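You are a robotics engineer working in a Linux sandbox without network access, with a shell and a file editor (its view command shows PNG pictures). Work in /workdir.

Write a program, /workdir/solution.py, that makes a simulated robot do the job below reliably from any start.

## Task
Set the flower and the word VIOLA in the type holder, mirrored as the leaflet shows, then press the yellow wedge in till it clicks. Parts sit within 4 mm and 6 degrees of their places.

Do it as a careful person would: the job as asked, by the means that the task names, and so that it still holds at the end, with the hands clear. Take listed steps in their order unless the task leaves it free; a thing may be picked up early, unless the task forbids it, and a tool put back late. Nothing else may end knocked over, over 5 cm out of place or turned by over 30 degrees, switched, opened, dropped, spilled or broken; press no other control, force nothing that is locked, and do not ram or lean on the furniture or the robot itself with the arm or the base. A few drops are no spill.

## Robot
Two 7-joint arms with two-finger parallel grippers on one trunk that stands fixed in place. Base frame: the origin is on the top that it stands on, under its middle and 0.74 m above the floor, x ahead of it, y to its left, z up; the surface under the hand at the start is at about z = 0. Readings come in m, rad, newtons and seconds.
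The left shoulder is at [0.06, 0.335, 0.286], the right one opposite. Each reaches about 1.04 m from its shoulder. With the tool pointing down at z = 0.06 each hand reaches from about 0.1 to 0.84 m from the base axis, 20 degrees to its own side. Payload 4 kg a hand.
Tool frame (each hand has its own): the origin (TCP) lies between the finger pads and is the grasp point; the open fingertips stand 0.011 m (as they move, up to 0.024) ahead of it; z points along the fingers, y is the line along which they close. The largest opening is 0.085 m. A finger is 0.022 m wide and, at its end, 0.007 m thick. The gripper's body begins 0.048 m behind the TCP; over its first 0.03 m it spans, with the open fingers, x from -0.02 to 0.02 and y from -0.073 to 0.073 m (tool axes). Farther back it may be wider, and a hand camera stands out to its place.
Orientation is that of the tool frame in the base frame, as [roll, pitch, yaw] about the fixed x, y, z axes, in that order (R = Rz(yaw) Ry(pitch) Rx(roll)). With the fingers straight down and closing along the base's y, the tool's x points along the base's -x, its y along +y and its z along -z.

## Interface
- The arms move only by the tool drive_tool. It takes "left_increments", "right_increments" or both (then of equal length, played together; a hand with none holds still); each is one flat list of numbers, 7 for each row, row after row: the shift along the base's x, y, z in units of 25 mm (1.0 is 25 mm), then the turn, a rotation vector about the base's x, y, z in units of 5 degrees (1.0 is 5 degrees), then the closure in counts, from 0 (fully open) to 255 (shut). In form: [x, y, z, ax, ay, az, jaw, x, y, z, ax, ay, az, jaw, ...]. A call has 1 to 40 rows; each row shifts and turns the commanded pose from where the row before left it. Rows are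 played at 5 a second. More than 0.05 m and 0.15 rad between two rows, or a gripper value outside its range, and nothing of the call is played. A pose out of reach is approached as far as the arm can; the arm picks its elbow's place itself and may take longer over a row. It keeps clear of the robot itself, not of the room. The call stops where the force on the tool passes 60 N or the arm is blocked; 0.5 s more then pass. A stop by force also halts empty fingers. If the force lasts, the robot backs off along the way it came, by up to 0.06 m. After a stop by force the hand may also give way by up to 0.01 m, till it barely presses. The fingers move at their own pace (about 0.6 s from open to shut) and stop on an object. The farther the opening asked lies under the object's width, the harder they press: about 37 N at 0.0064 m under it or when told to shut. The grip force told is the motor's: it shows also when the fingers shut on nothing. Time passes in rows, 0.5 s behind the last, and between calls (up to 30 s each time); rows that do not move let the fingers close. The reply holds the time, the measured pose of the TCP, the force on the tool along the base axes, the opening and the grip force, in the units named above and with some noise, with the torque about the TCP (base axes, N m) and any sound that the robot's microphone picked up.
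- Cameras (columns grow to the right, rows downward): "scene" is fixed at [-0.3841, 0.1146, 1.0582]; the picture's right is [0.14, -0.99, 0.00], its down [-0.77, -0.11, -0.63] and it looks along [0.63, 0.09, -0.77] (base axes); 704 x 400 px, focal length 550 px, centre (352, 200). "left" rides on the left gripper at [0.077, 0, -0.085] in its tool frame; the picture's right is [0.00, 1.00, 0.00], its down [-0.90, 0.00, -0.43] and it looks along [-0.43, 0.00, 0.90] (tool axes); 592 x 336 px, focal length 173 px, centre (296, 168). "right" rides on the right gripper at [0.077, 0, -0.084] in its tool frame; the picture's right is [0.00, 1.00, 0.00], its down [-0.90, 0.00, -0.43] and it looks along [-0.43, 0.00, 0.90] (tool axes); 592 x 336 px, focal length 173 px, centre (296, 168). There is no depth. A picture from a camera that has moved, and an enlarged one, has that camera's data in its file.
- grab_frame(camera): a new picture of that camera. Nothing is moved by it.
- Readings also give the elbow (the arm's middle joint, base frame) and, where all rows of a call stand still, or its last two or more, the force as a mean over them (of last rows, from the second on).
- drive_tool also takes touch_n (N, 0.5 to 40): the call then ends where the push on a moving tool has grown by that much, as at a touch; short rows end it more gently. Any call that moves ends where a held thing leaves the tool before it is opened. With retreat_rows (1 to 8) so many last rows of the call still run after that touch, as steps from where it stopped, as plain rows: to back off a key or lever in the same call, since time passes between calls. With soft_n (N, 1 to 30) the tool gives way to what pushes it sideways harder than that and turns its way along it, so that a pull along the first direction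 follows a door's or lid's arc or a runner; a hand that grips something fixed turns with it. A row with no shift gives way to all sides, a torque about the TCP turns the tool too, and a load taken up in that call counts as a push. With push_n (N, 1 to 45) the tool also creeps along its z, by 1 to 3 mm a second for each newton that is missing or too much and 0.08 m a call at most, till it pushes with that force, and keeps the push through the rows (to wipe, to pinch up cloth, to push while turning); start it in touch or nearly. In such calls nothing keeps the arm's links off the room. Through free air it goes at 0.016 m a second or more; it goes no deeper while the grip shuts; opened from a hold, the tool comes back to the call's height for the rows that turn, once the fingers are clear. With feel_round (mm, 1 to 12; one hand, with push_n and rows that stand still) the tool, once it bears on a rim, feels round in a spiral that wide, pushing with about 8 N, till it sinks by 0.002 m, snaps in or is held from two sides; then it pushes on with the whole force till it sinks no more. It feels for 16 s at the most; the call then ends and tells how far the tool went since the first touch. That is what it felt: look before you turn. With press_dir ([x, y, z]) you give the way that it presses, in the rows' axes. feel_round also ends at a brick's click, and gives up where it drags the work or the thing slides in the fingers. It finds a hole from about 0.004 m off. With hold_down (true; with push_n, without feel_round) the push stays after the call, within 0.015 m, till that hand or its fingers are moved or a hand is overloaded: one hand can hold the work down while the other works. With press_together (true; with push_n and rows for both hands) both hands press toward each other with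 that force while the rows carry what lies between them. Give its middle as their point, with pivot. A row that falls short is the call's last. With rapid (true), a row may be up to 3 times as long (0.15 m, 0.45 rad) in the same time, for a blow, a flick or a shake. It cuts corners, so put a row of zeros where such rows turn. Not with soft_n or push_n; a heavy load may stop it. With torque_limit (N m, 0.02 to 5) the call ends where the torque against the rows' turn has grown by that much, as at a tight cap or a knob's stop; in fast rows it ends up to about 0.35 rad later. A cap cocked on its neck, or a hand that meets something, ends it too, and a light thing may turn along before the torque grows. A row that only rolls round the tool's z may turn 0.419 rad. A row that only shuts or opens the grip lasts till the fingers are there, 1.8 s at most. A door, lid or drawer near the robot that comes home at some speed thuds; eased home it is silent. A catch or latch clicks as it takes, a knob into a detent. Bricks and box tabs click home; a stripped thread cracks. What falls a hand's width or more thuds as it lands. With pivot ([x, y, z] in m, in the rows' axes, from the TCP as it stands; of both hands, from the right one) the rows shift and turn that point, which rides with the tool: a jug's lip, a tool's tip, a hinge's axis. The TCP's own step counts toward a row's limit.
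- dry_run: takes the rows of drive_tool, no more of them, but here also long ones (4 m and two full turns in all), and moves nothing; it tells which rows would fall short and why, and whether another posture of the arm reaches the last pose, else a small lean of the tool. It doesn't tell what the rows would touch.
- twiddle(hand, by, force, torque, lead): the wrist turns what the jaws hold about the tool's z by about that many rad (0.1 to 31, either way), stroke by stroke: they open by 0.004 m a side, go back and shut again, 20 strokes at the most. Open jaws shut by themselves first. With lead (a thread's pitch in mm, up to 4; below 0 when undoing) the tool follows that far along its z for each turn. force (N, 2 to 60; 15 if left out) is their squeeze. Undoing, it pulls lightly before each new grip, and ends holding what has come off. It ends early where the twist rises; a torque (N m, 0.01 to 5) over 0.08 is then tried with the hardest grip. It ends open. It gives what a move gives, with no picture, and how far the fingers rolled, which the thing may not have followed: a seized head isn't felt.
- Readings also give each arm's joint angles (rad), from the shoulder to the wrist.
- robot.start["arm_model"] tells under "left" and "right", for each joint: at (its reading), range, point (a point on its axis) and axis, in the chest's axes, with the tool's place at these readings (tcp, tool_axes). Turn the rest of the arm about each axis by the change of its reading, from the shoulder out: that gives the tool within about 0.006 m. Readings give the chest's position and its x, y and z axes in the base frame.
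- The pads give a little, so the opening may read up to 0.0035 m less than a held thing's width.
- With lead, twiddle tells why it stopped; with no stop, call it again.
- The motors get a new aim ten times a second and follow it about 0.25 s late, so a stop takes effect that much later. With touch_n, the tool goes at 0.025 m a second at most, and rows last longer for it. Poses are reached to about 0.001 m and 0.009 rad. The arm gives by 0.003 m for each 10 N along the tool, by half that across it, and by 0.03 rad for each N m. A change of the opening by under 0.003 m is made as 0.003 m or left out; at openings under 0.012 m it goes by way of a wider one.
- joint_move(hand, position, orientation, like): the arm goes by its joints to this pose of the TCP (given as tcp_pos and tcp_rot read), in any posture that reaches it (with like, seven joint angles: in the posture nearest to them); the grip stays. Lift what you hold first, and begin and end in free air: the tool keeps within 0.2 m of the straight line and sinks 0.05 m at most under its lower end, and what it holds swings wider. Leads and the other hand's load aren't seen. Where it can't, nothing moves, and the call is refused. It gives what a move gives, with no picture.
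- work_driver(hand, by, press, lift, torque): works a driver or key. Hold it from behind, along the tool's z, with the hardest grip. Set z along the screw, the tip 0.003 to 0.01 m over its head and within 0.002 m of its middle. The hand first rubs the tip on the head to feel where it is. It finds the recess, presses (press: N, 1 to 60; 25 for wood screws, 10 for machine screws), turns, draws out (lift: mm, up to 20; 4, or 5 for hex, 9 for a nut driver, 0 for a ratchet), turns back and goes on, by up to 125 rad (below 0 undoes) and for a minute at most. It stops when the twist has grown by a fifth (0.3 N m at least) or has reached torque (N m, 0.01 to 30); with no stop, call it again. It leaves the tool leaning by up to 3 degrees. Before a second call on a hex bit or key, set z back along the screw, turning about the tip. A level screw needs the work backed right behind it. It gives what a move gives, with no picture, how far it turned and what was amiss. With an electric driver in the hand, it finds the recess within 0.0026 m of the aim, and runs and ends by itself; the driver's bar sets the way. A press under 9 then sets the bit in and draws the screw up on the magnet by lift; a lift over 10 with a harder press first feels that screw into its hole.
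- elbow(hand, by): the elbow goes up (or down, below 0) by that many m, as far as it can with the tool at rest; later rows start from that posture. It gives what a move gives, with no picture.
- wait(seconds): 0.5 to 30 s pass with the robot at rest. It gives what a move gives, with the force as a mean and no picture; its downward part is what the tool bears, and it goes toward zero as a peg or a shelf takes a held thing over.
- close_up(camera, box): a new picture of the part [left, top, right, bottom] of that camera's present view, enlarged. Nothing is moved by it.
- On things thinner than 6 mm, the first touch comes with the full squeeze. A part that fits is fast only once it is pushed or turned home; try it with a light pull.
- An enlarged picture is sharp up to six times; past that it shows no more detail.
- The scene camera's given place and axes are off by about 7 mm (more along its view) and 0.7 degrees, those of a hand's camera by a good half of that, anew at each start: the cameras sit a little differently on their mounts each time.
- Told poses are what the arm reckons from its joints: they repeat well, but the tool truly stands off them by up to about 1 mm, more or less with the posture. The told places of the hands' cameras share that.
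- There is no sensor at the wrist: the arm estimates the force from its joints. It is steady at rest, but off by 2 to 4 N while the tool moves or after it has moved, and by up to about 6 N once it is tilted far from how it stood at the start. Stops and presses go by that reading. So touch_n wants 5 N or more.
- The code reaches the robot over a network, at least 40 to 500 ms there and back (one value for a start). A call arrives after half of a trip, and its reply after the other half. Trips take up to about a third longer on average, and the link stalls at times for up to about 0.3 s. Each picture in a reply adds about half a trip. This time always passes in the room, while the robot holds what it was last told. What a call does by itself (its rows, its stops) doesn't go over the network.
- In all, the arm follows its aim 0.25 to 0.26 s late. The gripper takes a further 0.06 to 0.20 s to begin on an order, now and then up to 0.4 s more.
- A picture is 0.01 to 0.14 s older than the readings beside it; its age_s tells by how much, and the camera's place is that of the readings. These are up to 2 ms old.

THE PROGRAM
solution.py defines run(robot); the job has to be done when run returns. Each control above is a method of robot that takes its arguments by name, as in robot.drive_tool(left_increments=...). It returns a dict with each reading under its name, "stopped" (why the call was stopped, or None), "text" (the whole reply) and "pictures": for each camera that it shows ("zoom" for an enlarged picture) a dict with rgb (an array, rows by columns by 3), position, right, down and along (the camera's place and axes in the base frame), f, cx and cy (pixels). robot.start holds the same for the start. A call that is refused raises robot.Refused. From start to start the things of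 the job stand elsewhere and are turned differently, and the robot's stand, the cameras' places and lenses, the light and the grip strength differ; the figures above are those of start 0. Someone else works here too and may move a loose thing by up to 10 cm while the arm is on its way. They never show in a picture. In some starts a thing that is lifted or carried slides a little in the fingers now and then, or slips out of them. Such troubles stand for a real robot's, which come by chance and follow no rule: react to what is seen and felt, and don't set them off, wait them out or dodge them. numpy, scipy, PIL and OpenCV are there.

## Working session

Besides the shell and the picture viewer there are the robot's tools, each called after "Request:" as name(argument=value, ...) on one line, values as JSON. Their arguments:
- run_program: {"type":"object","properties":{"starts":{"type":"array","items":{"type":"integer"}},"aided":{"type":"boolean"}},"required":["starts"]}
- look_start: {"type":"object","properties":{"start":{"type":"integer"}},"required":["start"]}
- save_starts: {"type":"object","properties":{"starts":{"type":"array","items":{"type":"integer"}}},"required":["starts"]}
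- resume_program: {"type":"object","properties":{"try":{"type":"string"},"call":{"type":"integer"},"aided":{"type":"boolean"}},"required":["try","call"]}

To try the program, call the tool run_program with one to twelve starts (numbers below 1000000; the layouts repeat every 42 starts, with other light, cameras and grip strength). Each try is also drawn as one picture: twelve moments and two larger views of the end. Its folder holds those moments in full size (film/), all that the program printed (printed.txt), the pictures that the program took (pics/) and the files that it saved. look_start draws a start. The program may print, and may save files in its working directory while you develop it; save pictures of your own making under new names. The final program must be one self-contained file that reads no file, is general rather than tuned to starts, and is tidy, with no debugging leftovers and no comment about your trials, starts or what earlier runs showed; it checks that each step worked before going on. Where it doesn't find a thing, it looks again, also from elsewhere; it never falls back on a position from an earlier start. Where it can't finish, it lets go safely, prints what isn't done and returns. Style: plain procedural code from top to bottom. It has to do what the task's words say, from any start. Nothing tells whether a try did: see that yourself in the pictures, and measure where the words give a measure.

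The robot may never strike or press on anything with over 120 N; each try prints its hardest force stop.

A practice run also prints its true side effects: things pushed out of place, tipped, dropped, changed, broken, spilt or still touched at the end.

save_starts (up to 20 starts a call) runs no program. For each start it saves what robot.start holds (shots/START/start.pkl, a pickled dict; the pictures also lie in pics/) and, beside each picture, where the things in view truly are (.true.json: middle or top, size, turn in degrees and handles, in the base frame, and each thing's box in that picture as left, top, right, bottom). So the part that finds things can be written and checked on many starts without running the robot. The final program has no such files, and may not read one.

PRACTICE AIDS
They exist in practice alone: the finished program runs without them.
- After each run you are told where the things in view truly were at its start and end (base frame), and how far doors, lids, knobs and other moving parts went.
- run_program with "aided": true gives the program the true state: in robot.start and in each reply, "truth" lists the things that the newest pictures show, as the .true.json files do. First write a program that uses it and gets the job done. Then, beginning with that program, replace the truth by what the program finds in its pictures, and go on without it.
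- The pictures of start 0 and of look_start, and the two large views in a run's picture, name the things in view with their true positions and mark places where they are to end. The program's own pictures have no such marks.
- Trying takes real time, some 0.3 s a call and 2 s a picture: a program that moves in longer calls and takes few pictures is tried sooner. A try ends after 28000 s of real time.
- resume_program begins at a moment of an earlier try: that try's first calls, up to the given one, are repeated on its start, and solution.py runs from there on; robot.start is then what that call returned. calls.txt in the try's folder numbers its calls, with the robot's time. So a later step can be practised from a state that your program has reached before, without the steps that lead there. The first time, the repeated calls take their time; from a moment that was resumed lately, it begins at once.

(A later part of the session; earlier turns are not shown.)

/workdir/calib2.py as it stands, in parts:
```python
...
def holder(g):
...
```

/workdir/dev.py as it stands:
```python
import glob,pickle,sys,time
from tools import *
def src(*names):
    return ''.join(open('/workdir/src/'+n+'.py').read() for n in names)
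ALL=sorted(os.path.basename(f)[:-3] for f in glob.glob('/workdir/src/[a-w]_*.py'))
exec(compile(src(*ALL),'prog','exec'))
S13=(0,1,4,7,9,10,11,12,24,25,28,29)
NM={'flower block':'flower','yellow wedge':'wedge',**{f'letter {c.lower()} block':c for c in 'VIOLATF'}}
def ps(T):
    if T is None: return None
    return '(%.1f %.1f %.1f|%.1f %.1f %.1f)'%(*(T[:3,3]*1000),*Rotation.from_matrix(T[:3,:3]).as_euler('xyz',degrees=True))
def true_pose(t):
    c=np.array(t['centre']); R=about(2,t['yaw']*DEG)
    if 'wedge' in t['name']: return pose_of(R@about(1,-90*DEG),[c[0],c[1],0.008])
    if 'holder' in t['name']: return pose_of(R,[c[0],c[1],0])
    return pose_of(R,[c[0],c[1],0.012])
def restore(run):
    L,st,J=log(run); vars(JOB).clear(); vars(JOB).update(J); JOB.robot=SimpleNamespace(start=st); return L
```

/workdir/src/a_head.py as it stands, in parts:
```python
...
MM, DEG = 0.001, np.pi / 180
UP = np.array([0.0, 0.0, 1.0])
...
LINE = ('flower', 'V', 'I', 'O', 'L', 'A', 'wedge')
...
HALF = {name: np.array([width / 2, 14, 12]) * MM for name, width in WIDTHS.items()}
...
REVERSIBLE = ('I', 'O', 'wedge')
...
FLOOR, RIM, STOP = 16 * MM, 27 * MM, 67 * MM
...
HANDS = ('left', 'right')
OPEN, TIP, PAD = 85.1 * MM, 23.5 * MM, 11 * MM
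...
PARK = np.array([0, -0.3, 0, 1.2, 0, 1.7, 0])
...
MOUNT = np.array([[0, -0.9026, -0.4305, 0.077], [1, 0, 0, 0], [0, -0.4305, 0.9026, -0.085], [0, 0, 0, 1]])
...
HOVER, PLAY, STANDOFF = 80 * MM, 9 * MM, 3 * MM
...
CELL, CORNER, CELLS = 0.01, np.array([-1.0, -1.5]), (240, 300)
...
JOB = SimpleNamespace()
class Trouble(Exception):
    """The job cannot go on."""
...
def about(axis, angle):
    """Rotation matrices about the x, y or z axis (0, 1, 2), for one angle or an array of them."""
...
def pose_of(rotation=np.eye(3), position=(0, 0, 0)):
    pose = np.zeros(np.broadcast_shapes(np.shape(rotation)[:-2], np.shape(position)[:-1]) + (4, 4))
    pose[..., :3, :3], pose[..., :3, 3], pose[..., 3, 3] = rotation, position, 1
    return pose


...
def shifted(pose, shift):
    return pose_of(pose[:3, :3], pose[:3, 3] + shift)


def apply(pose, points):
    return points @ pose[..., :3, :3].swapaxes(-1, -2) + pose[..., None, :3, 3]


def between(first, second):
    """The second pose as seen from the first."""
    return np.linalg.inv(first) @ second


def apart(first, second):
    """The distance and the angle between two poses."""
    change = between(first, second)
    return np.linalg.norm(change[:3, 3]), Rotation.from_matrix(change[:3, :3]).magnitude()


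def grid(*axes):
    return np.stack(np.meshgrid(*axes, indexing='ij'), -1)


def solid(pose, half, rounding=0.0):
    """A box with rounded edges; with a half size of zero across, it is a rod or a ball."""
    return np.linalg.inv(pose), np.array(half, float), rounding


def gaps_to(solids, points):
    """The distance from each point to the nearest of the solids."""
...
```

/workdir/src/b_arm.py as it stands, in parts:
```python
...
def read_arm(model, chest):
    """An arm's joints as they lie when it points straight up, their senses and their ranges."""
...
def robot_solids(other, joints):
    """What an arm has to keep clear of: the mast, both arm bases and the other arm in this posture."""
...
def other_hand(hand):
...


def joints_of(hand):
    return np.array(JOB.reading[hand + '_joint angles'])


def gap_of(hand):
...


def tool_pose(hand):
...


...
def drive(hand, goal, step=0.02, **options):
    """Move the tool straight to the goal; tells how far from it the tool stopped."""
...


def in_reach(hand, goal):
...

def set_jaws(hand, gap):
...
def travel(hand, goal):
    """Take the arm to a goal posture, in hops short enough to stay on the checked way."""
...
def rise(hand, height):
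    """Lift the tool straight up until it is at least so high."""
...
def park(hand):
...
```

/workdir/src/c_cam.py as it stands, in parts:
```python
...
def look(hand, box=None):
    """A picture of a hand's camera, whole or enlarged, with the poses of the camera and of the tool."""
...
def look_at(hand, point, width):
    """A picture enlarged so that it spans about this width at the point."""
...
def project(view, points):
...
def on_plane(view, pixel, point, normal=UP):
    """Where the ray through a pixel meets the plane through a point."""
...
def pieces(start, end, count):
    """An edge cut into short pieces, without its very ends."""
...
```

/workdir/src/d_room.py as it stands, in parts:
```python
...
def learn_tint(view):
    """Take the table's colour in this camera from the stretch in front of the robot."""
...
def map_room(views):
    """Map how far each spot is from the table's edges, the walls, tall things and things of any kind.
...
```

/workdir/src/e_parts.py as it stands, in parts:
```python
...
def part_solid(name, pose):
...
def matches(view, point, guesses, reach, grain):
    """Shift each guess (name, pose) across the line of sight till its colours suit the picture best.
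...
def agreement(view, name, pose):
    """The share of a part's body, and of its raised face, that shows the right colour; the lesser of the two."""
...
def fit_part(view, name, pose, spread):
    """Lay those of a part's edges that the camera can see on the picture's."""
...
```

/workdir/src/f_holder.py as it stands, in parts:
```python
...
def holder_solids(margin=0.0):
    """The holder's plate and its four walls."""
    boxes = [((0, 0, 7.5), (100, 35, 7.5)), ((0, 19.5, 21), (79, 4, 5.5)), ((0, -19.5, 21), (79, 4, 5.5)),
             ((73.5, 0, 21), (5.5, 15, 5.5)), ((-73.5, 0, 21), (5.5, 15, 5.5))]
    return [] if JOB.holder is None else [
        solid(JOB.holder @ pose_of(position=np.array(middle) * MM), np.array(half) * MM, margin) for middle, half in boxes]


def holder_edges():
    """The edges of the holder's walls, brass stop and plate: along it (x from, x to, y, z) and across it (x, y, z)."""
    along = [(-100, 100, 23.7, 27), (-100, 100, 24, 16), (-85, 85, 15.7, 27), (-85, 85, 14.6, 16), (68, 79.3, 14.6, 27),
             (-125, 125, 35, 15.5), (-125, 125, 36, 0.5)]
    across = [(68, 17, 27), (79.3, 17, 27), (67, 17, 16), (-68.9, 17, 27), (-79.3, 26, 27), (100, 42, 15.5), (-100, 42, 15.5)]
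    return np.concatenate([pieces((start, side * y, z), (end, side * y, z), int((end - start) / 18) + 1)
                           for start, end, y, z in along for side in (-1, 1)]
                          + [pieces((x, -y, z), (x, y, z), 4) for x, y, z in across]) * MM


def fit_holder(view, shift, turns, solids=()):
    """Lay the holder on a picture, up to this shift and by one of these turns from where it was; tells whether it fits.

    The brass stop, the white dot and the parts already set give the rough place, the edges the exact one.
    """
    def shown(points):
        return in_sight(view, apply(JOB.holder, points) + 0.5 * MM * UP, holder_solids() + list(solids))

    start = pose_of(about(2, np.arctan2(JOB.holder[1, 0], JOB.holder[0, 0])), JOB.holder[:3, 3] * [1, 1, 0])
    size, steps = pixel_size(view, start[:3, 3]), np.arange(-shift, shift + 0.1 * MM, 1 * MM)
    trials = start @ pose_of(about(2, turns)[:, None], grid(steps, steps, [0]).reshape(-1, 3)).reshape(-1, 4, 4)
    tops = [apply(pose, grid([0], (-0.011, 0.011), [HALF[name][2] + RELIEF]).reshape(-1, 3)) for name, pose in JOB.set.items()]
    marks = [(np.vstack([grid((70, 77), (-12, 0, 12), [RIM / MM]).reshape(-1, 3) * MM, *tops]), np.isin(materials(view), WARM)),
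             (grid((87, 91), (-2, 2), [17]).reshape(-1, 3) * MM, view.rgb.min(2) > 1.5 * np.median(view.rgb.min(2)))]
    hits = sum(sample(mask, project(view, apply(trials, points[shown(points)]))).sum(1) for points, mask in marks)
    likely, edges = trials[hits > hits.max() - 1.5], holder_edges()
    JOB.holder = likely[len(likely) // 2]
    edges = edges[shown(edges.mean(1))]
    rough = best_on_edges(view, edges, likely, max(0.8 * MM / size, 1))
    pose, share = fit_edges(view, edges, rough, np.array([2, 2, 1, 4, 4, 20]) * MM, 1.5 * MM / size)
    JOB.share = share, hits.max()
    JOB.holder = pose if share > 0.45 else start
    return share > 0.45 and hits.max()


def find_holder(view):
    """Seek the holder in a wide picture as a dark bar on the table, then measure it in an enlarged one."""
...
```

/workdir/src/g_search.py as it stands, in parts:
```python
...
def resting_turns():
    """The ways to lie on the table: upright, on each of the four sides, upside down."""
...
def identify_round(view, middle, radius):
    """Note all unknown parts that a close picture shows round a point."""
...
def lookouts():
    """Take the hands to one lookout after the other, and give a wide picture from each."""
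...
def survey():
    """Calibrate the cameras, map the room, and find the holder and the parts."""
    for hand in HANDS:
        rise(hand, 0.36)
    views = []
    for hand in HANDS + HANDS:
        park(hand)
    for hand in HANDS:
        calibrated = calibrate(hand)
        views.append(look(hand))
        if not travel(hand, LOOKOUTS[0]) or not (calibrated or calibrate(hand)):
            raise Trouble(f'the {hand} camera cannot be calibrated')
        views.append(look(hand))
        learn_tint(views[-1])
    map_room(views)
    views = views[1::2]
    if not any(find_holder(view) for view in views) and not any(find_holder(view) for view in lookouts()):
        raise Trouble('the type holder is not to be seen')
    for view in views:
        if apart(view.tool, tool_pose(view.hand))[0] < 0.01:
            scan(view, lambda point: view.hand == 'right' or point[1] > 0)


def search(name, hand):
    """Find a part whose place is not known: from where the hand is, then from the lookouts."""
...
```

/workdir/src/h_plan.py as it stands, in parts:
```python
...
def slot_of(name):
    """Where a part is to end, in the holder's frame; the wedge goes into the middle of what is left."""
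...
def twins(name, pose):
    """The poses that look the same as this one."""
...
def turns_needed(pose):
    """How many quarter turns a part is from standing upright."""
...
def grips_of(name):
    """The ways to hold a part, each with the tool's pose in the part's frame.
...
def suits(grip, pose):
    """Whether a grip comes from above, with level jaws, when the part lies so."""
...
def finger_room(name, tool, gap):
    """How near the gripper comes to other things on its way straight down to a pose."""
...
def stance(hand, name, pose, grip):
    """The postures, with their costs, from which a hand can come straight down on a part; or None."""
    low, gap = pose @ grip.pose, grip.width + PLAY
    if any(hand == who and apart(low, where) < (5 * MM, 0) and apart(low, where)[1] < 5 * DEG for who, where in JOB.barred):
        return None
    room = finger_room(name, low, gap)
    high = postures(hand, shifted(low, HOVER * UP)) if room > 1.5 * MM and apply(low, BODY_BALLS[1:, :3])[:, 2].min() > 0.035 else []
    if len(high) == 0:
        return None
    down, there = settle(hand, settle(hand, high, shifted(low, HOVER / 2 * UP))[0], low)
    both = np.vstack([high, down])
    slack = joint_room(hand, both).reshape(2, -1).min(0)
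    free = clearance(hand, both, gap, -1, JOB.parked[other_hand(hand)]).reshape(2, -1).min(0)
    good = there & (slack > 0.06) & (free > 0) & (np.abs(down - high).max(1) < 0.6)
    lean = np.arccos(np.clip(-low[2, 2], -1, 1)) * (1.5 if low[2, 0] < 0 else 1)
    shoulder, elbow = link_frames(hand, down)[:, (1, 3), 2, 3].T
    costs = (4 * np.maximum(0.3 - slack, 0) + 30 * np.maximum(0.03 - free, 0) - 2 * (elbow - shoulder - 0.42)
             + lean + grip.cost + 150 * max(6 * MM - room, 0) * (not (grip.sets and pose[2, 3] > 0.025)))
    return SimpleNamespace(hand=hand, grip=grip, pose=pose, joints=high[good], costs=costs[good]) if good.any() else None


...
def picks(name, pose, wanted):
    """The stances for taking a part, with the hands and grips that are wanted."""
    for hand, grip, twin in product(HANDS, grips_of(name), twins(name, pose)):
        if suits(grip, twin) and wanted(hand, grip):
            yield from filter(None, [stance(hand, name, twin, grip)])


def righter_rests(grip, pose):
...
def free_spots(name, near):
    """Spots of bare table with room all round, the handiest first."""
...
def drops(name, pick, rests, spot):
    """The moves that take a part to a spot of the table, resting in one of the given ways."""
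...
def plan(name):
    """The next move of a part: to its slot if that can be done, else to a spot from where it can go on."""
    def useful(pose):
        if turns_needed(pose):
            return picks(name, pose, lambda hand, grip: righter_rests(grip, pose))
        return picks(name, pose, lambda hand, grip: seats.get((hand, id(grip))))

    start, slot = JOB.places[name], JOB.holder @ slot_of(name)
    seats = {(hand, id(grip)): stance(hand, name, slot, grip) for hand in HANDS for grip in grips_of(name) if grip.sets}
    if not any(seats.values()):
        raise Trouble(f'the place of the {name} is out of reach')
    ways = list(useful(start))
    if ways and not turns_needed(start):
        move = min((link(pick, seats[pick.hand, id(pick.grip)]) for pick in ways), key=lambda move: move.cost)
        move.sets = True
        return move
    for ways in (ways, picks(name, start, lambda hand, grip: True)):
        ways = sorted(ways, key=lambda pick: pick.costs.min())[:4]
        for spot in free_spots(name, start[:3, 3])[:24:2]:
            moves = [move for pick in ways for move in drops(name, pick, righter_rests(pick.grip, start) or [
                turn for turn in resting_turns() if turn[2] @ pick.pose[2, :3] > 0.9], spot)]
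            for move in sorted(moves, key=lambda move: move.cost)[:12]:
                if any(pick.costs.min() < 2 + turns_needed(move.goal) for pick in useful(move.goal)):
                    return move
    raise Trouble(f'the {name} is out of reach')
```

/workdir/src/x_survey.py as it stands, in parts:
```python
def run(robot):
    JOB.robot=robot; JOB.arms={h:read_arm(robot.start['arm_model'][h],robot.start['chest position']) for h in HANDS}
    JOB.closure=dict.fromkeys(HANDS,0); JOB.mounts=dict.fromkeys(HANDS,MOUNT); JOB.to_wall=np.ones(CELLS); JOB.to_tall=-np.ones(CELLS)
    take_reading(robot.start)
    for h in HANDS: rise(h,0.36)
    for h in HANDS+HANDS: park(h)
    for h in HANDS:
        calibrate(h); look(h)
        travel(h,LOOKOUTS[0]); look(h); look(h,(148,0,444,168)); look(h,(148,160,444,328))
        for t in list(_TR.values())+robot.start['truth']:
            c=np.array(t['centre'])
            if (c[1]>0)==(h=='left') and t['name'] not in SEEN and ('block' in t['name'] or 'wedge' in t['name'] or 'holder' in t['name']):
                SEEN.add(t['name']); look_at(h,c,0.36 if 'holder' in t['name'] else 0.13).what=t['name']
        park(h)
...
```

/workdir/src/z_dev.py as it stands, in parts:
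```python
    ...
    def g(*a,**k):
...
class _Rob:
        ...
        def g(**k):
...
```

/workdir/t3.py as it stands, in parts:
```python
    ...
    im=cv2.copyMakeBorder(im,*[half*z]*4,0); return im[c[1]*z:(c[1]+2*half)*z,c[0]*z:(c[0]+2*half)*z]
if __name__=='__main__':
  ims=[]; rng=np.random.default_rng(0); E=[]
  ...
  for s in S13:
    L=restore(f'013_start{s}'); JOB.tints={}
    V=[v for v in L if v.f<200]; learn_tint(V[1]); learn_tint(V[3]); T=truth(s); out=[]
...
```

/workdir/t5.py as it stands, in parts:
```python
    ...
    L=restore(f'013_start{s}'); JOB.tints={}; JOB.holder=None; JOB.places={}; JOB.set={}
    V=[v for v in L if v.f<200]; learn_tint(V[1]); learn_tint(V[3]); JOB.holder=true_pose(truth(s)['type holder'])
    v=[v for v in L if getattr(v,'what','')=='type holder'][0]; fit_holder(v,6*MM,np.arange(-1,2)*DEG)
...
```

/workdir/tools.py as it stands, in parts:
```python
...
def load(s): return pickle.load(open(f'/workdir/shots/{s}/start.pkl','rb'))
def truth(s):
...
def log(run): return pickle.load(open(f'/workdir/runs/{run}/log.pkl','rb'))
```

```bash
cd /workdir && python3 - <<'EOF'
p='/workdir/src/f_holder.py'; s=open(p).read()
a=s.index("    along = [(-100"); b=s.index("    return np.concatenate([pieces((start")
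s=s[:a]+'''    along = [(-100, 100, 23.6, 26.7), (-100, 100, 25, 16), (-85, 85, 15.7, 27), (-85, 85, 14.3, 16), (68, 79.3, 14.6, 27),
             (-125, 125, 35.3, 15.8), (-125, 125, 35.5, 1.9)]
    across = [(68.3, 17, 27), (79.1, 17, 27), (-68.8, 17, 27), (-79.7, 26, 27), (99.1, 42, 15.8), (-99.1, 42, 15.8)]
'''+s[b:]
s=s.replace("(100, 35, 7.5)","(99, 35, 7.5)").replace("share > 0.45","share > 0.35")
open(p,'w').write(s)
p='/workdir/src/h_plan.py'; s=open(p).read()
s=s.replace("if any(hand == who and apart(low, where) < (5 * MM, 0) and apart(low, where)[1] < 5 * DEG for who, where in JOB.barred):","if any(hand == who and np.less(apart(low, where), (0.012, 5 * DEG)).all() for who, where in JOB.barred):")
open(p,'w').write(s)
EOF
cat > src/i_work.py <<'EOF'
# ---------------------------------------------------------------- handling the parts

def holding():
    """Whether the part is still between the fingers."""
    return JOB.held is not None and abs(gap_of(JOB.held.hand) - JOB.held.grip.width) < 5 * MM


def approach(hand, posture, low):
    """Take a hand to its posture over a pose; where it cannot get there and down, that pose is barred to it."""
    if park(other_hand(hand)) and travel(hand, posture) and in_reach(hand, low):
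        return True
    if JOB.held is None or holding():
        JOB.barred.append((hand, low))
    return False


def look_again(hand, name):
    """Measure a part and its neighbours anew from close by; tells whether the part is still there."""
    middle = JOB.places.pop(name)[:3, 3]
    near = {other: JOB.places.pop(other) for other, pose in list(JOB.places.items()) if np.linalg.norm(pose[:3, 3] - middle) < 0.065}
    identify_round(look_at(hand, middle, 0.17), middle, 0.07)
    JOB.places = {**near, **JOB.places}
    return name in JOB.places


def take(name, move):
    """Pick a part up as planned, unless it lies otherwise than was thought."""
    hand, gap = move.hand, move.grip.width + PLAY
    set_jaws(hand, gap)
    if not approach(hand, move.first, move.start @ move.grip.pose) or not look_again(hand, name):
        return False
    pose = min(twins(name, JOB.places[name]), key=lambda twin: apart(twin, move.start)[1])
    low = pose @ move.grip.pose
    if np.greater(apart(pose, move.start), (0.012, 10 * DEG)).any() or finger_room(name, low, gap) < 1 * MM:
        return False
    drive(hand, shifted(low, 0.032 * UP))
    if drive(hand, low, 5 * MM, touch_n=7) < 3 * MM:
        set_jaws(hand, 0)
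        JOB.held = SimpleNamespace(hand=hand, name=name, grip=move.grip, pose=between(tool_pose(hand), pose))
    if holding():
        del JOB.places[name]
    else:
        JOB.held = None
        set_jaws(hand, gap)
    rise(hand, low[2, 3] + HOVER)
    return holding()


def measure_held():
    """See how the held part sits between the pads, since it may have slid."""
    held = JOB.held
    view = look_at(held.hand, (tool_pose(held.hand) @ held.pose)[:3, 3], 0.075)
    middle, eye = held.pose[:3, 3], JOB.mounts[held.hand][:3, 3]
    ray = (middle - eye) / np.linalg.norm(middle - eye)
    guesses = [(held.name, view.tool @ pose_of(about(1, pitch) @ held.pose[:3, :3], middle + depth * ray))
               for pitch in np.arange(-40, 41, 5) * DEG for depth in np.arange(-3, 10, 3) * MM]
    best = between(view.tool, matches(view, apply(view.tool, middle)[0], guesses, 10 * MM, 0.5 * MM)[0][2])
    across = np.abs(held.grip.pose[:3, 1])
    pose, share = fit_part(view, held.name, view.tool @ best, np.r_[3 * MM - 2 * MM * across, 0.01 + 0.1 * across])
    JOB.share = share, agreement(view, held.name, pose), between(held.pose, between(view.tool, pose))
    if agreement(view, held.name, pose) > 0.55:
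        held.pose = between(view.tool, pose)


def lower(goal):
    """Bring the held part straight down to a pose until it bears on something; tells how far above the pose it is."""
    hand, low = JOB.held.hand, goal @ np.linalg.inv(JOB.held.pose)
    drive(hand, shifted(low, 0.034 * UP))
    if holding():
        drive(hand, shifted(low, -5 * MM * UP), 3 * MM, touch_n=6)
    return tool_pose(hand)[2, 3] - low[2, 3]


def release():
    """Open the jaws a little and lift the hand clear."""
    hand = JOB.held.hand
    set_jaws(hand, JOB.held.grip.width + PLAY)
    JOB.held = None
    rise(hand, tool_pose(hand)[2, 3] + HOVER)


def set_down(move):
    """Put the held part on the table as planned; tells whether that was done."""
    name = JOB.held.name
    if not approach(move.hand, move.second, move.goal @ move.grip.pose) or not holding():
        return False
    measure_held()
    height = lower(move.goal)
    if holding() and height < 5 * MM:
        release()
        JOB.places[name] = move.goal
        return True
    JOB.barred.append((move.hand, move.goal @ move.grip.pose))
    rise(move.hand, (move.goal @ move.grip.pose)[2, 3] + HOVER)
    return False


def put_aside():
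    """Put the held part on any free spot of the table."""
    hand, name, grip = JOB.held.hand, JOB.held.name, JOB.held.grip
    here = SimpleNamespace(hand=hand, grip=grip, pose=None, joints=joints_of(hand)[None], costs=np.zeros(1))
    rests = sorted((turn for turn in resting_turns() if suits(grip, turn)), key=lambda turn: turn[2] @ grip.pose[:3, 2])[:1]
    for spot in free_spots(name, tool_pose(hand)[:3, 3])[:24:3]:
        move = min(drops(name, here, rests, spot), key=lambda move: move.cost, default=None)
        if not holding() or (move and set_down(move)):
            return


def check_holder(hand):
    """Measure the holder anew from above it; tells whether it is where it was."""
    solids = [part_solid(JOB.held.name, tool_pose(hand) @ JOB.held.pose)] if holding() else []
    view = look(hand, (136, 55, 456, 237))
    return fit_holder(view, 6 * MM, np.arange(-2, 3) * DEG, solids)


def seat(move):
    """Lower the held part into the channel and slide it up to its neighbour; tells whether it was left there."""
    hand, name, slot = move.hand, JOB.held.name, slot_of(JOB.held.name)
    if not approach(hand, move.second, move.goal @ move.grip.pose):
        return False
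    face = min([STOP] + [pose[0, 3] - HALF[other][0] for other, pose in JOB.set.items()])
    entry = (face - STOP) / 2 if name == 'wedge' else min(face - HALF[name][0], slot[0, 3]) - STANDOFF
    for sideways in (0, 0, 1.5 * MM, -1.5 * MM):
        if not holding():
            return False
        measure_held()
        if not check_holder(hand):
            JOB.doubt = True
            return False
        tips = apply(np.linalg.inv(JOB.held.pose), np.array([(-PAD, 0, TIP), (PAD, 0, TIP)]))
        if tips[:, 2].min() + HALF[name][2] < 11 * MM or (JOB.set and tips[:, 0].max() > HALF[name][0] + 1.5 * MM):
            return False
        JOB.clicked = False
        height = lower(JOB.holder @ shifted(slot, (entry - slot[0, 3], sideways, 0)))
        if holding() and height < (8 * MM if name == 'wedge' else 4 * MM):
            if name != 'wedge':
                drive(hand, shifted(tool_pose(hand), 0.7 * MM * UP))
                drive(hand, shifted(JOB.aims[hand], (slot[0, 3] - entry + 3 * MM) * JOB.holder[:3, 0]), 0.8 * MM, touch_n=6)
            release()
            JOB.places[name] = JOB.holder @ slot
            return True
        rise(hand, (move.goal @ move.grip.pose)[2, 3] + HOVER)
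    return False


def misfit(name, pose):
    """How far a part in the holder's frame is off its slot, as a share of what is allowed."""
    return min(np.divide(apart(twin, slot_of(name)), (3 * MM, 4.5 * DEG)).max() for twin in twins(name, pose))


def measure_set(view, name):
    """The pose, in the holder's frame, of a part that should be in its slot; None if it is not."""
    slot = JOB.holder @ slot_of(name)
    guesses = [(name, slot @ pose_of(about(2, turn))) for turn in ([0] if name in REVERSIBLE else [0, np.pi])]
    best = matches(view, slot[:3, 3], guesses, 5 * MM, 0.4 * MM)[0][2]
    best[:3, 3] = on_plane(view, project(view, best[:3, 3]), slot[:3, 3])
    pose, share = fit_part(view, name, best, np.array([2, 0.5, 0.5, 10, 10, 20]) * MM)
    JOB.share = share, agreement(view, name, pose), between(slot, pose)
    return between(JOB.holder, pose) if agreement(view, name, pose) > 0.45 and misfit(name, between(JOB.holder, pose)) < 1 else None


def set_part(name):
    """Move a part, and move it again as long as needed, till it is seen in its slot."""
    hand = None
    for _ in range(14):
        if JOB.doubt:
            if not any(find_holder(view) for view in lookouts()):
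                raise Trouble('the type holder is not to be seen')
            JOB.doubt = False
        search(name, hand)
        move = plan(name)
        hand = move.hand
        if take(name, move) and (seat(move) if move.sets else set_down(move)) and move.sets:
            del JOB.places[name]
            pose = measure_set(look_at(hand, move.goal[:3, 3], 0.12), name)
            if pose is not None:
                JOB.set[name] = pose
                return
        if holding():
            put_aside()
        if holding():
            break
        JOB.held = None
    raise Trouble(f'the {name} could not be set')


def press_wedge():
    """Press on the wedge with the shut fingers, harder each time, till it clicks."""
    top = JOB.holder @ shifted(JOB.set['wedge'], HALF['wedge'][2] * UP)
    for force in (20, 28, 36, 40):
        hand = JOB.last_hand
        set_jaws(hand, 0)
        rotation = JOB.aims[hand][:3, :3]
        lowest = TIP * rotation[:, 2] - PAD * np.clip(10 * rotation[2, 0], -1, 1) * rotation[:, 0]
        touch = pose_of(rotation, top[:3, 3] - 1 * MM * top[:3, 0] - lowest)
        drive(hand, shifted(touch, 0.01 * UP))
        drive(hand, shifted(touch, -0.025 * UP), 2 * MM, touch_n=force)
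        rise(hand, touch[2, 3] + 0.02)
        if JOB.clicked:
            return
    raise Trouble('the wedge did not click')


def inspect():
    """Look at the finished line from above; gives the parts that are not seen in their slots."""
    wrong = list(LINE)
    for view in lookouts():
        close = look_at(view.hand, JOB.holder[:3, 3], 0.38)
        if fit_holder(close, 8 * MM, np.arange(-2, 3) * DEG):
            poses = JOB.set
            for name in list(wrong):
                JOB.set = {other: pose for other, pose in poses.items() if other != name}
                if measure_set(close, name) is not None:
                    wrong.remove(name)
            JOB.set = poses
            return wrong
    return wrong


def let_go():
    """Put down whatever is still held and take both hands away."""
    if holding():
        put_aside()
    if holding():
        hand = JOB.held.hand
        drive(hand, shifted(JOB.aims[hand], -JOB.aims[hand][2, 3] * UP), 5 * MM, touch_n=6)
        release()
    for hand in HANDS + HANDS:
        park(hand)
    for hand in HANDS:
        set_jaws(hand, OPEN)


def run(robot):
    start = robot.start
    vars(JOB).update(robot=robot, reading=start, closure=dict.fromkeys(HANDS, 0), mounts=dict.fromkeys(HANDS, MOUNT), tints={},
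                     arms={hand: read_arm(start['arm_model'][hand], start['chest position']) for hand in HANDS},
                     to_wall=np.ones(CELLS), to_tall=-np.ones(CELLS), holder=None, doubt=False, places={}, set={}, barred=[],
                     held=None, clicked=False)
    JOB.aims = {hand: tool_pose(hand) for hand in HANDS}
    JOB.parked = {hand: robot_solids(hand, PARK) for hand in HANDS}
    try:
        survey()
        for name in LINE:
            set_part(name)
        press_wedge()
        wrong = inspect()
        print('Not seen in place: ' + ', '.join(wrong) if wrong else 'The line is set and the wedge has clicked.')
    except Trouble as trouble:
        print(f'Not done, because {trouble}. Still to set: {", ".join(name for name in LINE if name not in JOB.set) or "nothing"}.')
    let_go()
EOF
python3 - <<'EOF'
p='/workdir/src/i_work.py'; s=open(p).read()
s=s.replace("                JOB.set[name] = pose\n                return\n","                JOB.set[name] = pose\n                return hand\n")
s=s.replace("def press_wedge():","def press_wedge(hand):").replace("        hand = JOB.last_hand\n","")
s=s.replace("            set_part(name)\n        press_wedge()","            hand = set_part(name)\n        press_wedge(hand)")
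open(p,'w').write(s)
EOF
cat > t8.py <<'EOF'
from t3 import *
import dev
# offline planning on all saved layouts, with true places and a room map from the truth
L=restore('013_start4'); base=dict(vars(JOB))
cells=grid(*(CORNER[i] + (np.arange(CELLS[i]) + 0.5) * CELL for i in (0, 1)), [0])[:, :, 0]
def setup(s):
    st=load(s); T=truth(s); JOB.reading=dict(st)
    for h in HANDS: JOB.reading[h+'_joint angles']=PARK
    JOB.holder=true_pose(T['type holder']); JOB.places={NM[n]:true_pose(t) for n,t in T.items() if n in NM}; JOB.set={}; JOB.barred=[]
    JOB.parked={h:robot_solids(h,PARK) for h in HANDS}
    lf=T['leaflet']; JOB.to_tall=gaps_to([solid(pose_of(about(2,lf['yaw']*DEG),lf['centre']),np.array(lf['size'])/2+0.01)],cells)
    JOB.to_wall=np.ones(CELLS); JOB.to_edge=np.ones(CELLS); JOB.to_thing=np.ones(CELLS)
    if s in S13:
        V=[v for v in log(f'013_start{s}')[0] if v.f<200]; JOB.tints={}; learn_tint(V[1]); learn_tint(V[3]); map_room(V)
def tilt(T): return np.degrees(np.arccos(min(1,-T[2,2])))*np.sign(T[2,0])
if __name__=='__main__':
  for s in map(int,sys.argv[1:]):
    setup(s); o=f'{s}:'; tm=0
    try:
      for name in LINE:
        if name not in JOB.places: o+=f' {name}?'; continue
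        o+=f' {name[0]}'
        for k in range(4):
            t=time.time(); m=plan(name); tm=max(tm,time.time()-t)
            r=finger_room(name,m.start@m.grip.pose,m.grip.width+PLAY)*1000
            o+=f"[{m.hand[0]}{'' if m.grip.width>0.027 else 'x'} {tilt(m.start@m.grip.pose):.0f}"+(f">{tilt(m.goal@m.grip.pose):.0f}" if not m.sets else '')+(f' r{r:.0f}' if r<5 else '')+(f' c{m.cost:.0f}' if m.cost>4 else '')+']'
            JOB.reading[m.hand+'_joint angles']=m.second; JOB.reading[other_hand(m.hand)+'_joint angles']=PARK
            JOB.places[name]=m.goal
            if m.sets: del JOB.places[name]; JOB.set[name]=slot_of(name); break
    except Trouble as e: o+=' TROUBLE '+str(e)
    print(o.replace('-0','0'),'t%.0f'%tm,flush=True)
EOF
export OMP_NUM_THREADS=1; (python3 t8.py $(seq 0 15) > o1.txt 2>&1 &  python3 t8.py $(seq 16 31) > o2.txt 2>&1; wait); cat o1.txt o2.txt
```

```text
0: f[r 0] V[r 0] I[r 0] O[l 20] L[r -10] A[r 0] w[l 50>-40][l -10] t0
1: f[l 0] V[r 20] I[l 0] O[l 0] L[r 0] A[r 0] w[l -30>-30][r 50>-40 c4][r 0] t1
2: f[l -20] V[l 0] I[lx 40>40][l -10] O[l 0] L[l -10] A[r 0] w[l 50>-40 c4][l 0] t1
3: f[r 0] V[r 0] I[r 0] O[r -10] L[l 0] A[l 0] w[l 30>30][l 50>-40 c4][r 0] t1
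4: f[r 0] V[l 0] I[r 0] O[r 0] L[r 0] A[r 0] w[r 20>20][r -40>50 c5][r 0] t1
5: f[l 0] V[r 0] I[r 0] O[r 0] L[r 0] A[r 0] w[l 50>-40 c4][l -10] t0
6: f[r 0] V[r 0] I[r 0] O[l 10] L[r 0] A[r 0] w[r 50>-40 c4][l 20] t0
7: f[l 20] V[lx -10>-10][l 20] I[l 10] O[l 20] L[l 30] A[l 30] w[r 10>10][l 0>0][l 0>0][l 0>0] t1
8: f[r 0] V[l 0] I? O[r 0] L[l 0] A[l 0] wedge? t0
9: f[l 0] V[r 0] I[l 0] O[l -20] L[l 0] A[l 0] w[l 50>-40][r 0] t0
10: f[r 0] V[r -30 c4] I[r 20] O[r 0] L[r -10] A[r 0] w[r 0>0][r 50>-40][r 0] t1
11: f[r 0] V[l 40>40][r 20] I[r 0] O[r 0] L[r 0] A[r 0] w[r 0>0][r 50>-40][r 0] t3
12: f[r 0] V[r 0] I[r 0] O[r 0] L[r -10] A[r 10] w[l 0>0][r 0>0][r 0>0][r 0>0] t1
13: f[l 0] V[r 0] I[r 10] O[r 0] L[r -10] A[r -10] w[r 0>0][r 50>-40][r 0] t1
14: f[r 0] V[r 0] I[r 0] O[r 0] L[l 0] A[r 0] w[l 50>-40 c5][l 0] t0
15: f[r 0] V[r 0] I[r -10] O[r 0] L[r 0] A[r 0] w[l 50>-40 c4][r 0] t0
16: f[r -10] V[l 20] I[l 10] O[l -10] L[l 0] A[l 0] w[r 50>-40][l -10] t0
17: f[r 0] V[r 0] I[l 0] O[r 0] L[l 0] A[r 0] w[l 50>-40][l 0] t0
18: f[l 0] V[r 0] I[r 0] O[r 0] L[r -10] A[l 0] w[l 0>0][l 50>-40][l -20] t1
19: f[l 0] V[l -20 r2] I[r 0] O[r 0] L[r -10] A[r 0] w TROUBLE the wedge is out of reach t0
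20: f[l 0] V[l 0] I? O[l 0] L[l 0] A[l 0] w[l 0>0][r 50>-40 c4][l 0] t1
21: f[l 0] V[r 10] I[r 0] O[l 0] L[l 0] A[l 0] w[l 10>10][l 50>-40][l 0] t1
22: f[l -10] V[l 0] I[l 0] O[l 0] L[l -10] A[l 0] w[l 50>-40 c4][r 0] t0
23: f[l -10] V[r 0] I[r 0] O[r 0] L[r 0] A[l 0] w[l 50>-40 c5][l 0] t1
24: f[r 0] V[l -20] I[l 0] O[l 0] L[l -10] A[r -10] w[l 0>0][l 50>-40][l 0] t2
25: f[l 0] V[r 0] I[r 0] O[l 0] L[l 0] A[l 0] w[r 0>0][r -40>50 c5][l 0] t1
26: f[l 0] V[l 10] I[l 0] O[r -30] L[l 0] A[l 0] w[l 50>-40][l 0] t0
27: f[r -10] V[r 0] I[l 0] O[r -10] L[r -10] A[r 0] w[r -40>50 c5][l -10] t0
28: f[r 10] V[r 0] I[r 0] O[l 30] L[r 0] A[rx 20>20][r 0] w[r 0>0][r 50>-40 c4][r 0] t1
29: f[l 0] V[l -10] I[l 0] O[l -30] L[l 0] A[l -20] w[r 10>10][l 0>0][l 0>0][l 0>0] t1
30: f[l 10] V[l 0] I[lx -10>-10][l 0] O[lx -20>-20][l 0] L[l 0] A[l 0] w[r -40>50 c4][l 0] t1
31: f[r 0] V[r 0] I[l 0] O[l 0] L[l 0] A[r 0] w[l 0>0][l 50>-40][r 0] t1
```

```bash
cd /workdir && python3 - <<'EOF'
p='/workdir/src/h_plan.py'; s=open(p).read()
a=s.index("    for ways in (ways, picks")
s=s[:a]+'''    for ways in (ways, picks(name, start, lambda hand, grip: True)):
        ways, options = sorted(ways, key=lambda pick: pick.costs.min())[:6], []
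        for spot in free_spots(name, start[:3, 3])[:30:2]:
            moves = [move for pick in ways for move in drops(name, pick, righter_rests(pick.grip, start) or [
                turn for turn in resting_turns() if turn[2] @ pick.pose[2, :3] > 0.9], spot)]
            for move in sorted(moves, key=lambda move: move.cost)[:12]:
                options += [(move.cost + pick.costs.min() + (0 if turns_needed(move.goal) else seats[pick.hand, id(pick.grip)].costs.min()), move)
                            for pick in useful(move.goal)]
            if len({id(move) for _, move in options}) > 12:
                break
        if options:
            return min(options, key=lambda option: option[0])[1]
    raise Trouble(f'the {name} is out of reach')
'''
s=s.replace("for hand, grip, twin in product(HANDS, grips_of(name), twins(name, pose)):\n        if suits(grip, twin) and wanted(hand, grip):","for hand, grip, twin in product(HANDS, grips_of(name), twins(name, pose)):\n        if (grip.sets or twin is pose) and suits(grip, twin) and wanted(hand, grip):")
open(p,'w').write(s)
EOF
export OMP_NUM_THREADS=1; (python3 t8.py $(seq 0 15) > o1.txt 2>&1 &  python3 t8.py $(seq 16 31) > o2.txt 2>&1; wait); cat o1.txt o2.txt | sed 's/[fVIOLA]\[[lr] -\?[01]*0\] //g'
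```

```text
0: O[l 20] w[l -40>50][l 10] t4
1: V[r 20] w[l 30>30][l -40>50][l 0] t5
2: f[l -20] I[lx -30>-30][l 0] w[l 50>-40 c4][l 0] t4
3: w[l -20>-20][l 50>-40 c4][r 0] t4
4: w[r 20>20][l 50>-40 c4][r 0] t6
5: w[l -40>50 c4][r 0] t2
6: w[r 50>-40 c4][l 20] t2
7: f[l 20] V[lx -10>-10][l -10] O[l 20] L[l 30] A[l 30] w[l 50>-40][l -30] t2
8: I? wedge? t0
9: O[l -20] w[l 50>-40][r 0] t6
10: V[r -30 c4] I[r 20] w[r 0>0][r 50>-40][r 0] t3
11: V[l 40>40][r 20] w[r 0>0][r -40>50][r 0] t3
12: w[r 0>0][r -40>50][r 0] t5
13: w[r 0>0][r 50>-40][r 0] t3
14: w[l 50>-40 c5][l 0] t2
15: w[l 50>-40 c4][r 0] t5
16: V[l 20] w[r -40>50][l -10] t1
17: w[l -40>50][l 0] t4
18: w[r 50>-40][l -20] t3
19: V[l -20 r2] w TROUBLE the wedge is out of reach t0
20: I? w[l 10>10][l 10>10][l 10>10][l 10>10] t2
21: w[l -10>-10][l -40>50][r 0] t8
22: w[l 50>-40 c4][r 0] t4
23: w[l -40>50 c4][l 0] t6
24: V[l -20] w[l 0>0][l -40>50][l 0] t5
25: w[l 0>0][r -40>50][l 0] t5
26: O[r -30] w[l -40>50][l 0] t7
27: w[r -40>50 c5][l 0] t2
28: O[l 30] A[rx 20>20][r 0] w[r 0>0][r -40>50][r 0] t5
29: O[l -30] A[l -20] w[r 10>10][l -40>50][l 0] t3
30: I[rx 0>0][l 0] O[lx -20>-20][l 0] w[r -40>50 c4][l 0] t6
31: w[l 0>0][l 50>-40][r 0] t7
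```

```bash
cd /workdir && cat > t9.py <<'EOF'
from t8 import *
for s in (19,20):
    setup(s)
    for n in LINE[:-1]:
        JOB.places.pop(n,None); JOB.set[n]=slot_of(n)
    name='wedge'; p=JOB.places[name]; print(s,'holder',ps(JOB.holder),'wedge',ps(p),{k:v[:2,3].round(2).tolist() for k,v in JOB.places.items()})
    print(' spots',free_spots(name,p[:3,3])[:30:2,:2].round(2).tolist())
    print(' picks',[(k.hand[0],round(k.grip.width*1000),round(tilt(k.pose@k.grip.pose)),k.costs.min().round(1)) for k in picks(name,p,lambda h,g:True)])
    slot=JOB.holder@slot_of(name)
    print(' seats',[(h[0],round(tilt(slot@g.pose)),st.costs.min().round(1)) for h in HANDS for g in grips_of(name) if g.sets for st in [stance(h,name,slot,g)] if st])
    if s==20:
      for k in range(3):
        m=plan(name); print(m.hand,ps(m.goal),m.cost); JOB.places[name]=m.goal; p=m.goal
        print(' picks',[(k.hand[0],round(k.grip.width*1000),round(tilt(k.pose@k.grip.pose)),k.costs.min().round(1)) for k in picks(name,p,lambda h,g:righter_rests(g,p))])
EOF
python3 t9.py
```

```text
19 holder (242.0 -79.0 0.0|0.0 0.0 99.0) wedge (379.0 -10.0 8.0|108.0 -90.0 0.0) {'wedge': [0.38, -0.01], 'T': [0.23, 0.09], 'F': [0.23, -0.33]}
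 spots [[0.35, -0.25], [0.3, 0.15], [0.35, -0.3], [0.35, 0.25], [0.35, -0.35], [0.4, 0.3], [0.3, 0.25], [0.35, -0.4], [0.2, -0.25], [0.3, 0.3], [0.25, 0.25], [0.3, -0.4], [0.45, 0.3], [0.5, 0.25], [0.3, 0.35]]
 picks []
 seats [('l', -30, np.float64(1.5)), ('l', 30, np.float64(1.4)), ('l', -20, np.float64(0.9)), ('l', 20, np.float64(0.8)), ('l', -10, np.float64(0.6)), ('l', 10, np.float64(0.5)), ('l', 0, np.float64(0.2)), ('l', 0, np.float64(0.2)), ('l', 10, np.float64(0.4)), ('l', -10, np.float64(0.5)), ('l', 20, np.float64(0.5)), ('l', -20, np.float64(0.7)), ('l', 30, np.float64(0.7)), ('l', -30, np.float64(1.0)), ('r', 0, np.float64(0.8)), ('r', 0, np.float64(0.8)), ('r', 10, np.float64(0.5)), ('r', -10, np.float64(0.6)), ('r', 20, np.float64(0.5)), ('r', -20, np.float64(0.7)), ('r', 30, np.float64(0.7)), ('r', -30, np.float64(1.0))]
20 holder (173.0 -177.0 0.0|0.0 0.0 -95.0) wedge (297.0 -262.0 8.0|22.0 -90.0 0.0) {'wedge': [0.3, -0.26], 'T': [0.18, 0.04]}
 spots [[0.25, -0.35], [0.2, -0.35], [0.25, -0.45], [0.35, 0.1], [0.3, 0.1], [0.2, -0.45], [0.4, 0.15], [0.3, 0.15], [0.2, -0.5], [0.4, 0.2], [0.25, 0.15], [0.35, 0.25], [0.5, 0.1], [0.25, 0.2], [0.3, 0.25]]
 picks [('l', 28, -20, np.float64(1.8)), ('l', 28, 20, np.float64(1.6)), ('l', 28, -10, np.float64(0.7)), ('l', 28, 10, np.float64(1.0)), ('l', 28, 0, np.float64(0.4))]
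 seats [('l', -30, np.float64(1.2)), ('l', 30, np.float64(1.0)), ('l', -20, np.float64(0.7)), ('l', 20, np.float64(0.5)), ('l', -10, np.float64(0.4)), ('l', 10, np.float64(0.3)), ('l', 0, np.float64(0.2)), ('l', 0, np.float64(0.2)), ('l', 10, np.float64(0.4)), ('l', -10, np.float64(0.5)), ('l', 20, np.float64(0.8)), ('l', -20, np.float64(0.9)), ('r', -30, np.float64(1.0)), ('r', 30, np.float64(0.8)), ('r', -20, np.float64(0.7)), ('r', 20, np.float64(0.5)), ('r', -10, np.float64(0.7)), ('r', 10, np.float64(0.6)), ('r', 0, np.float64(1.1)), ('r', 0, np.float64(1.1))]
left (350.0 100.0 8.0|30.0 -90.0 0.0) 1.5167748754911035
 picks [('l', 28, 50, np.float64(1.2)), ('l', 28, -40, np.float64(1.3)), ('l', 28, 40, np.float64(1.0)), ('r', 28, 50, np.float64(1.5)), ('r', 28, -40, np.float64(1.3)), ('r', 28, 40, np.float64(1.0))]
left (350.0 150.0 15.0|0.0 0.0 -120.0) 3.7952190150365195
 picks []
left (178.1 -119.0 31.0|0.0 0.0 -95.0) 1.218186010122111
 picks []<sys>:0: UserWarning: Gimbal lock detected. Setting third angle to zero since it is not possible to uniquely determine all angles.
```

```bash
cd /workdir && cat > t10.py <<'EOF'
from t8 import *
L=restore('013_start4'); V=[v for v in L if v.f<200]
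for a,b in (((306,100),(78,102)),((458,110),(226,111)),((301,163),(134,164)),((414,173),(245,173))):
    A=np.zeros((3,3));B=np.zeros(3)
    for v,p in ((V[0],a),(V[2],b)):
        d=v.pose[:3,:3]@np.r_[p-v.centre,v.f]; d/=np.linalg.norm(d); P=np.eye(3)-np.outer(d,d); A+=P; B+=P@v.pose[:3,3]
    print(np.linalg.solve(A,B).round(3))
print(truth(4)['leaflet'])
for s in range(32):
    T=truth(s); lf=T['leaflet']; S=[solid(pose_of(about(2,lf['yaw']*DEG),lf['centre']),np.array(lf['size'])/2)]
    d={n:gaps_to(S,np.array([t['centre']]))[0] for n,t in T.items() if n in NM and NM[n] in LINE}
    n=min(d,key=d.get); print(s,NM[n],round(d[n]*1000),lf['yaw'],end=' | ')
EOF
python3 t10.py
```

```text
[0.601 0.299 0.259]
[ 0.575 -0.127  0.262]
[0.447 0.308 0.061]
[ 0.413 -0.128  0.062]
{'name': 'leaflet', 'centre': [0.529, 0.087, 0.133], 'size': [0.42, 0.193, 0.265], 'yaw': -94.0, 'tilt': 0, 'foot_top_z': [0.0, 0.265], 'box': [149, 155, 448, 336]}
0 O 60 -140.0 | 1 O 194 -129.0 | 2 flower 61 -84.0 | 3 wedge 58 -85.0 | 4 I 67 -94.0 | 5 I 102 -91.0 | 6 A 94 -143.0 | 7 V 64 -131.0 | 8 L 187 -94.0 | 9 flower 104 -92.0 | 10 L 56 -79.0 | 11 I 70 -79.0 | 12 wedge 125 -73.0 | 13 L 62 -104.0 | 14 V 114 -135.0 | 15 I 70 -95.0 | 16 V 67 -93.0 | 17 L 130 -91.0 | 18 L 63 -90.0 | 19 wedge 71 -80.0 | 20 A 108 -95.0 | 21 flower 111 -88.0 | 22 V 82 -132.0 | 23 wedge 122 -92.0 | 24 I 186 -142.0 | 25 wedge 148 -81.0 | 26 A 130 -104.0 | 27 L 95 -144.0 | 28 V 90 -92.0 | 29 L 62 -89.0 | 30 I 89 -103.0 | 31 A 92 -93.0 | 
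```

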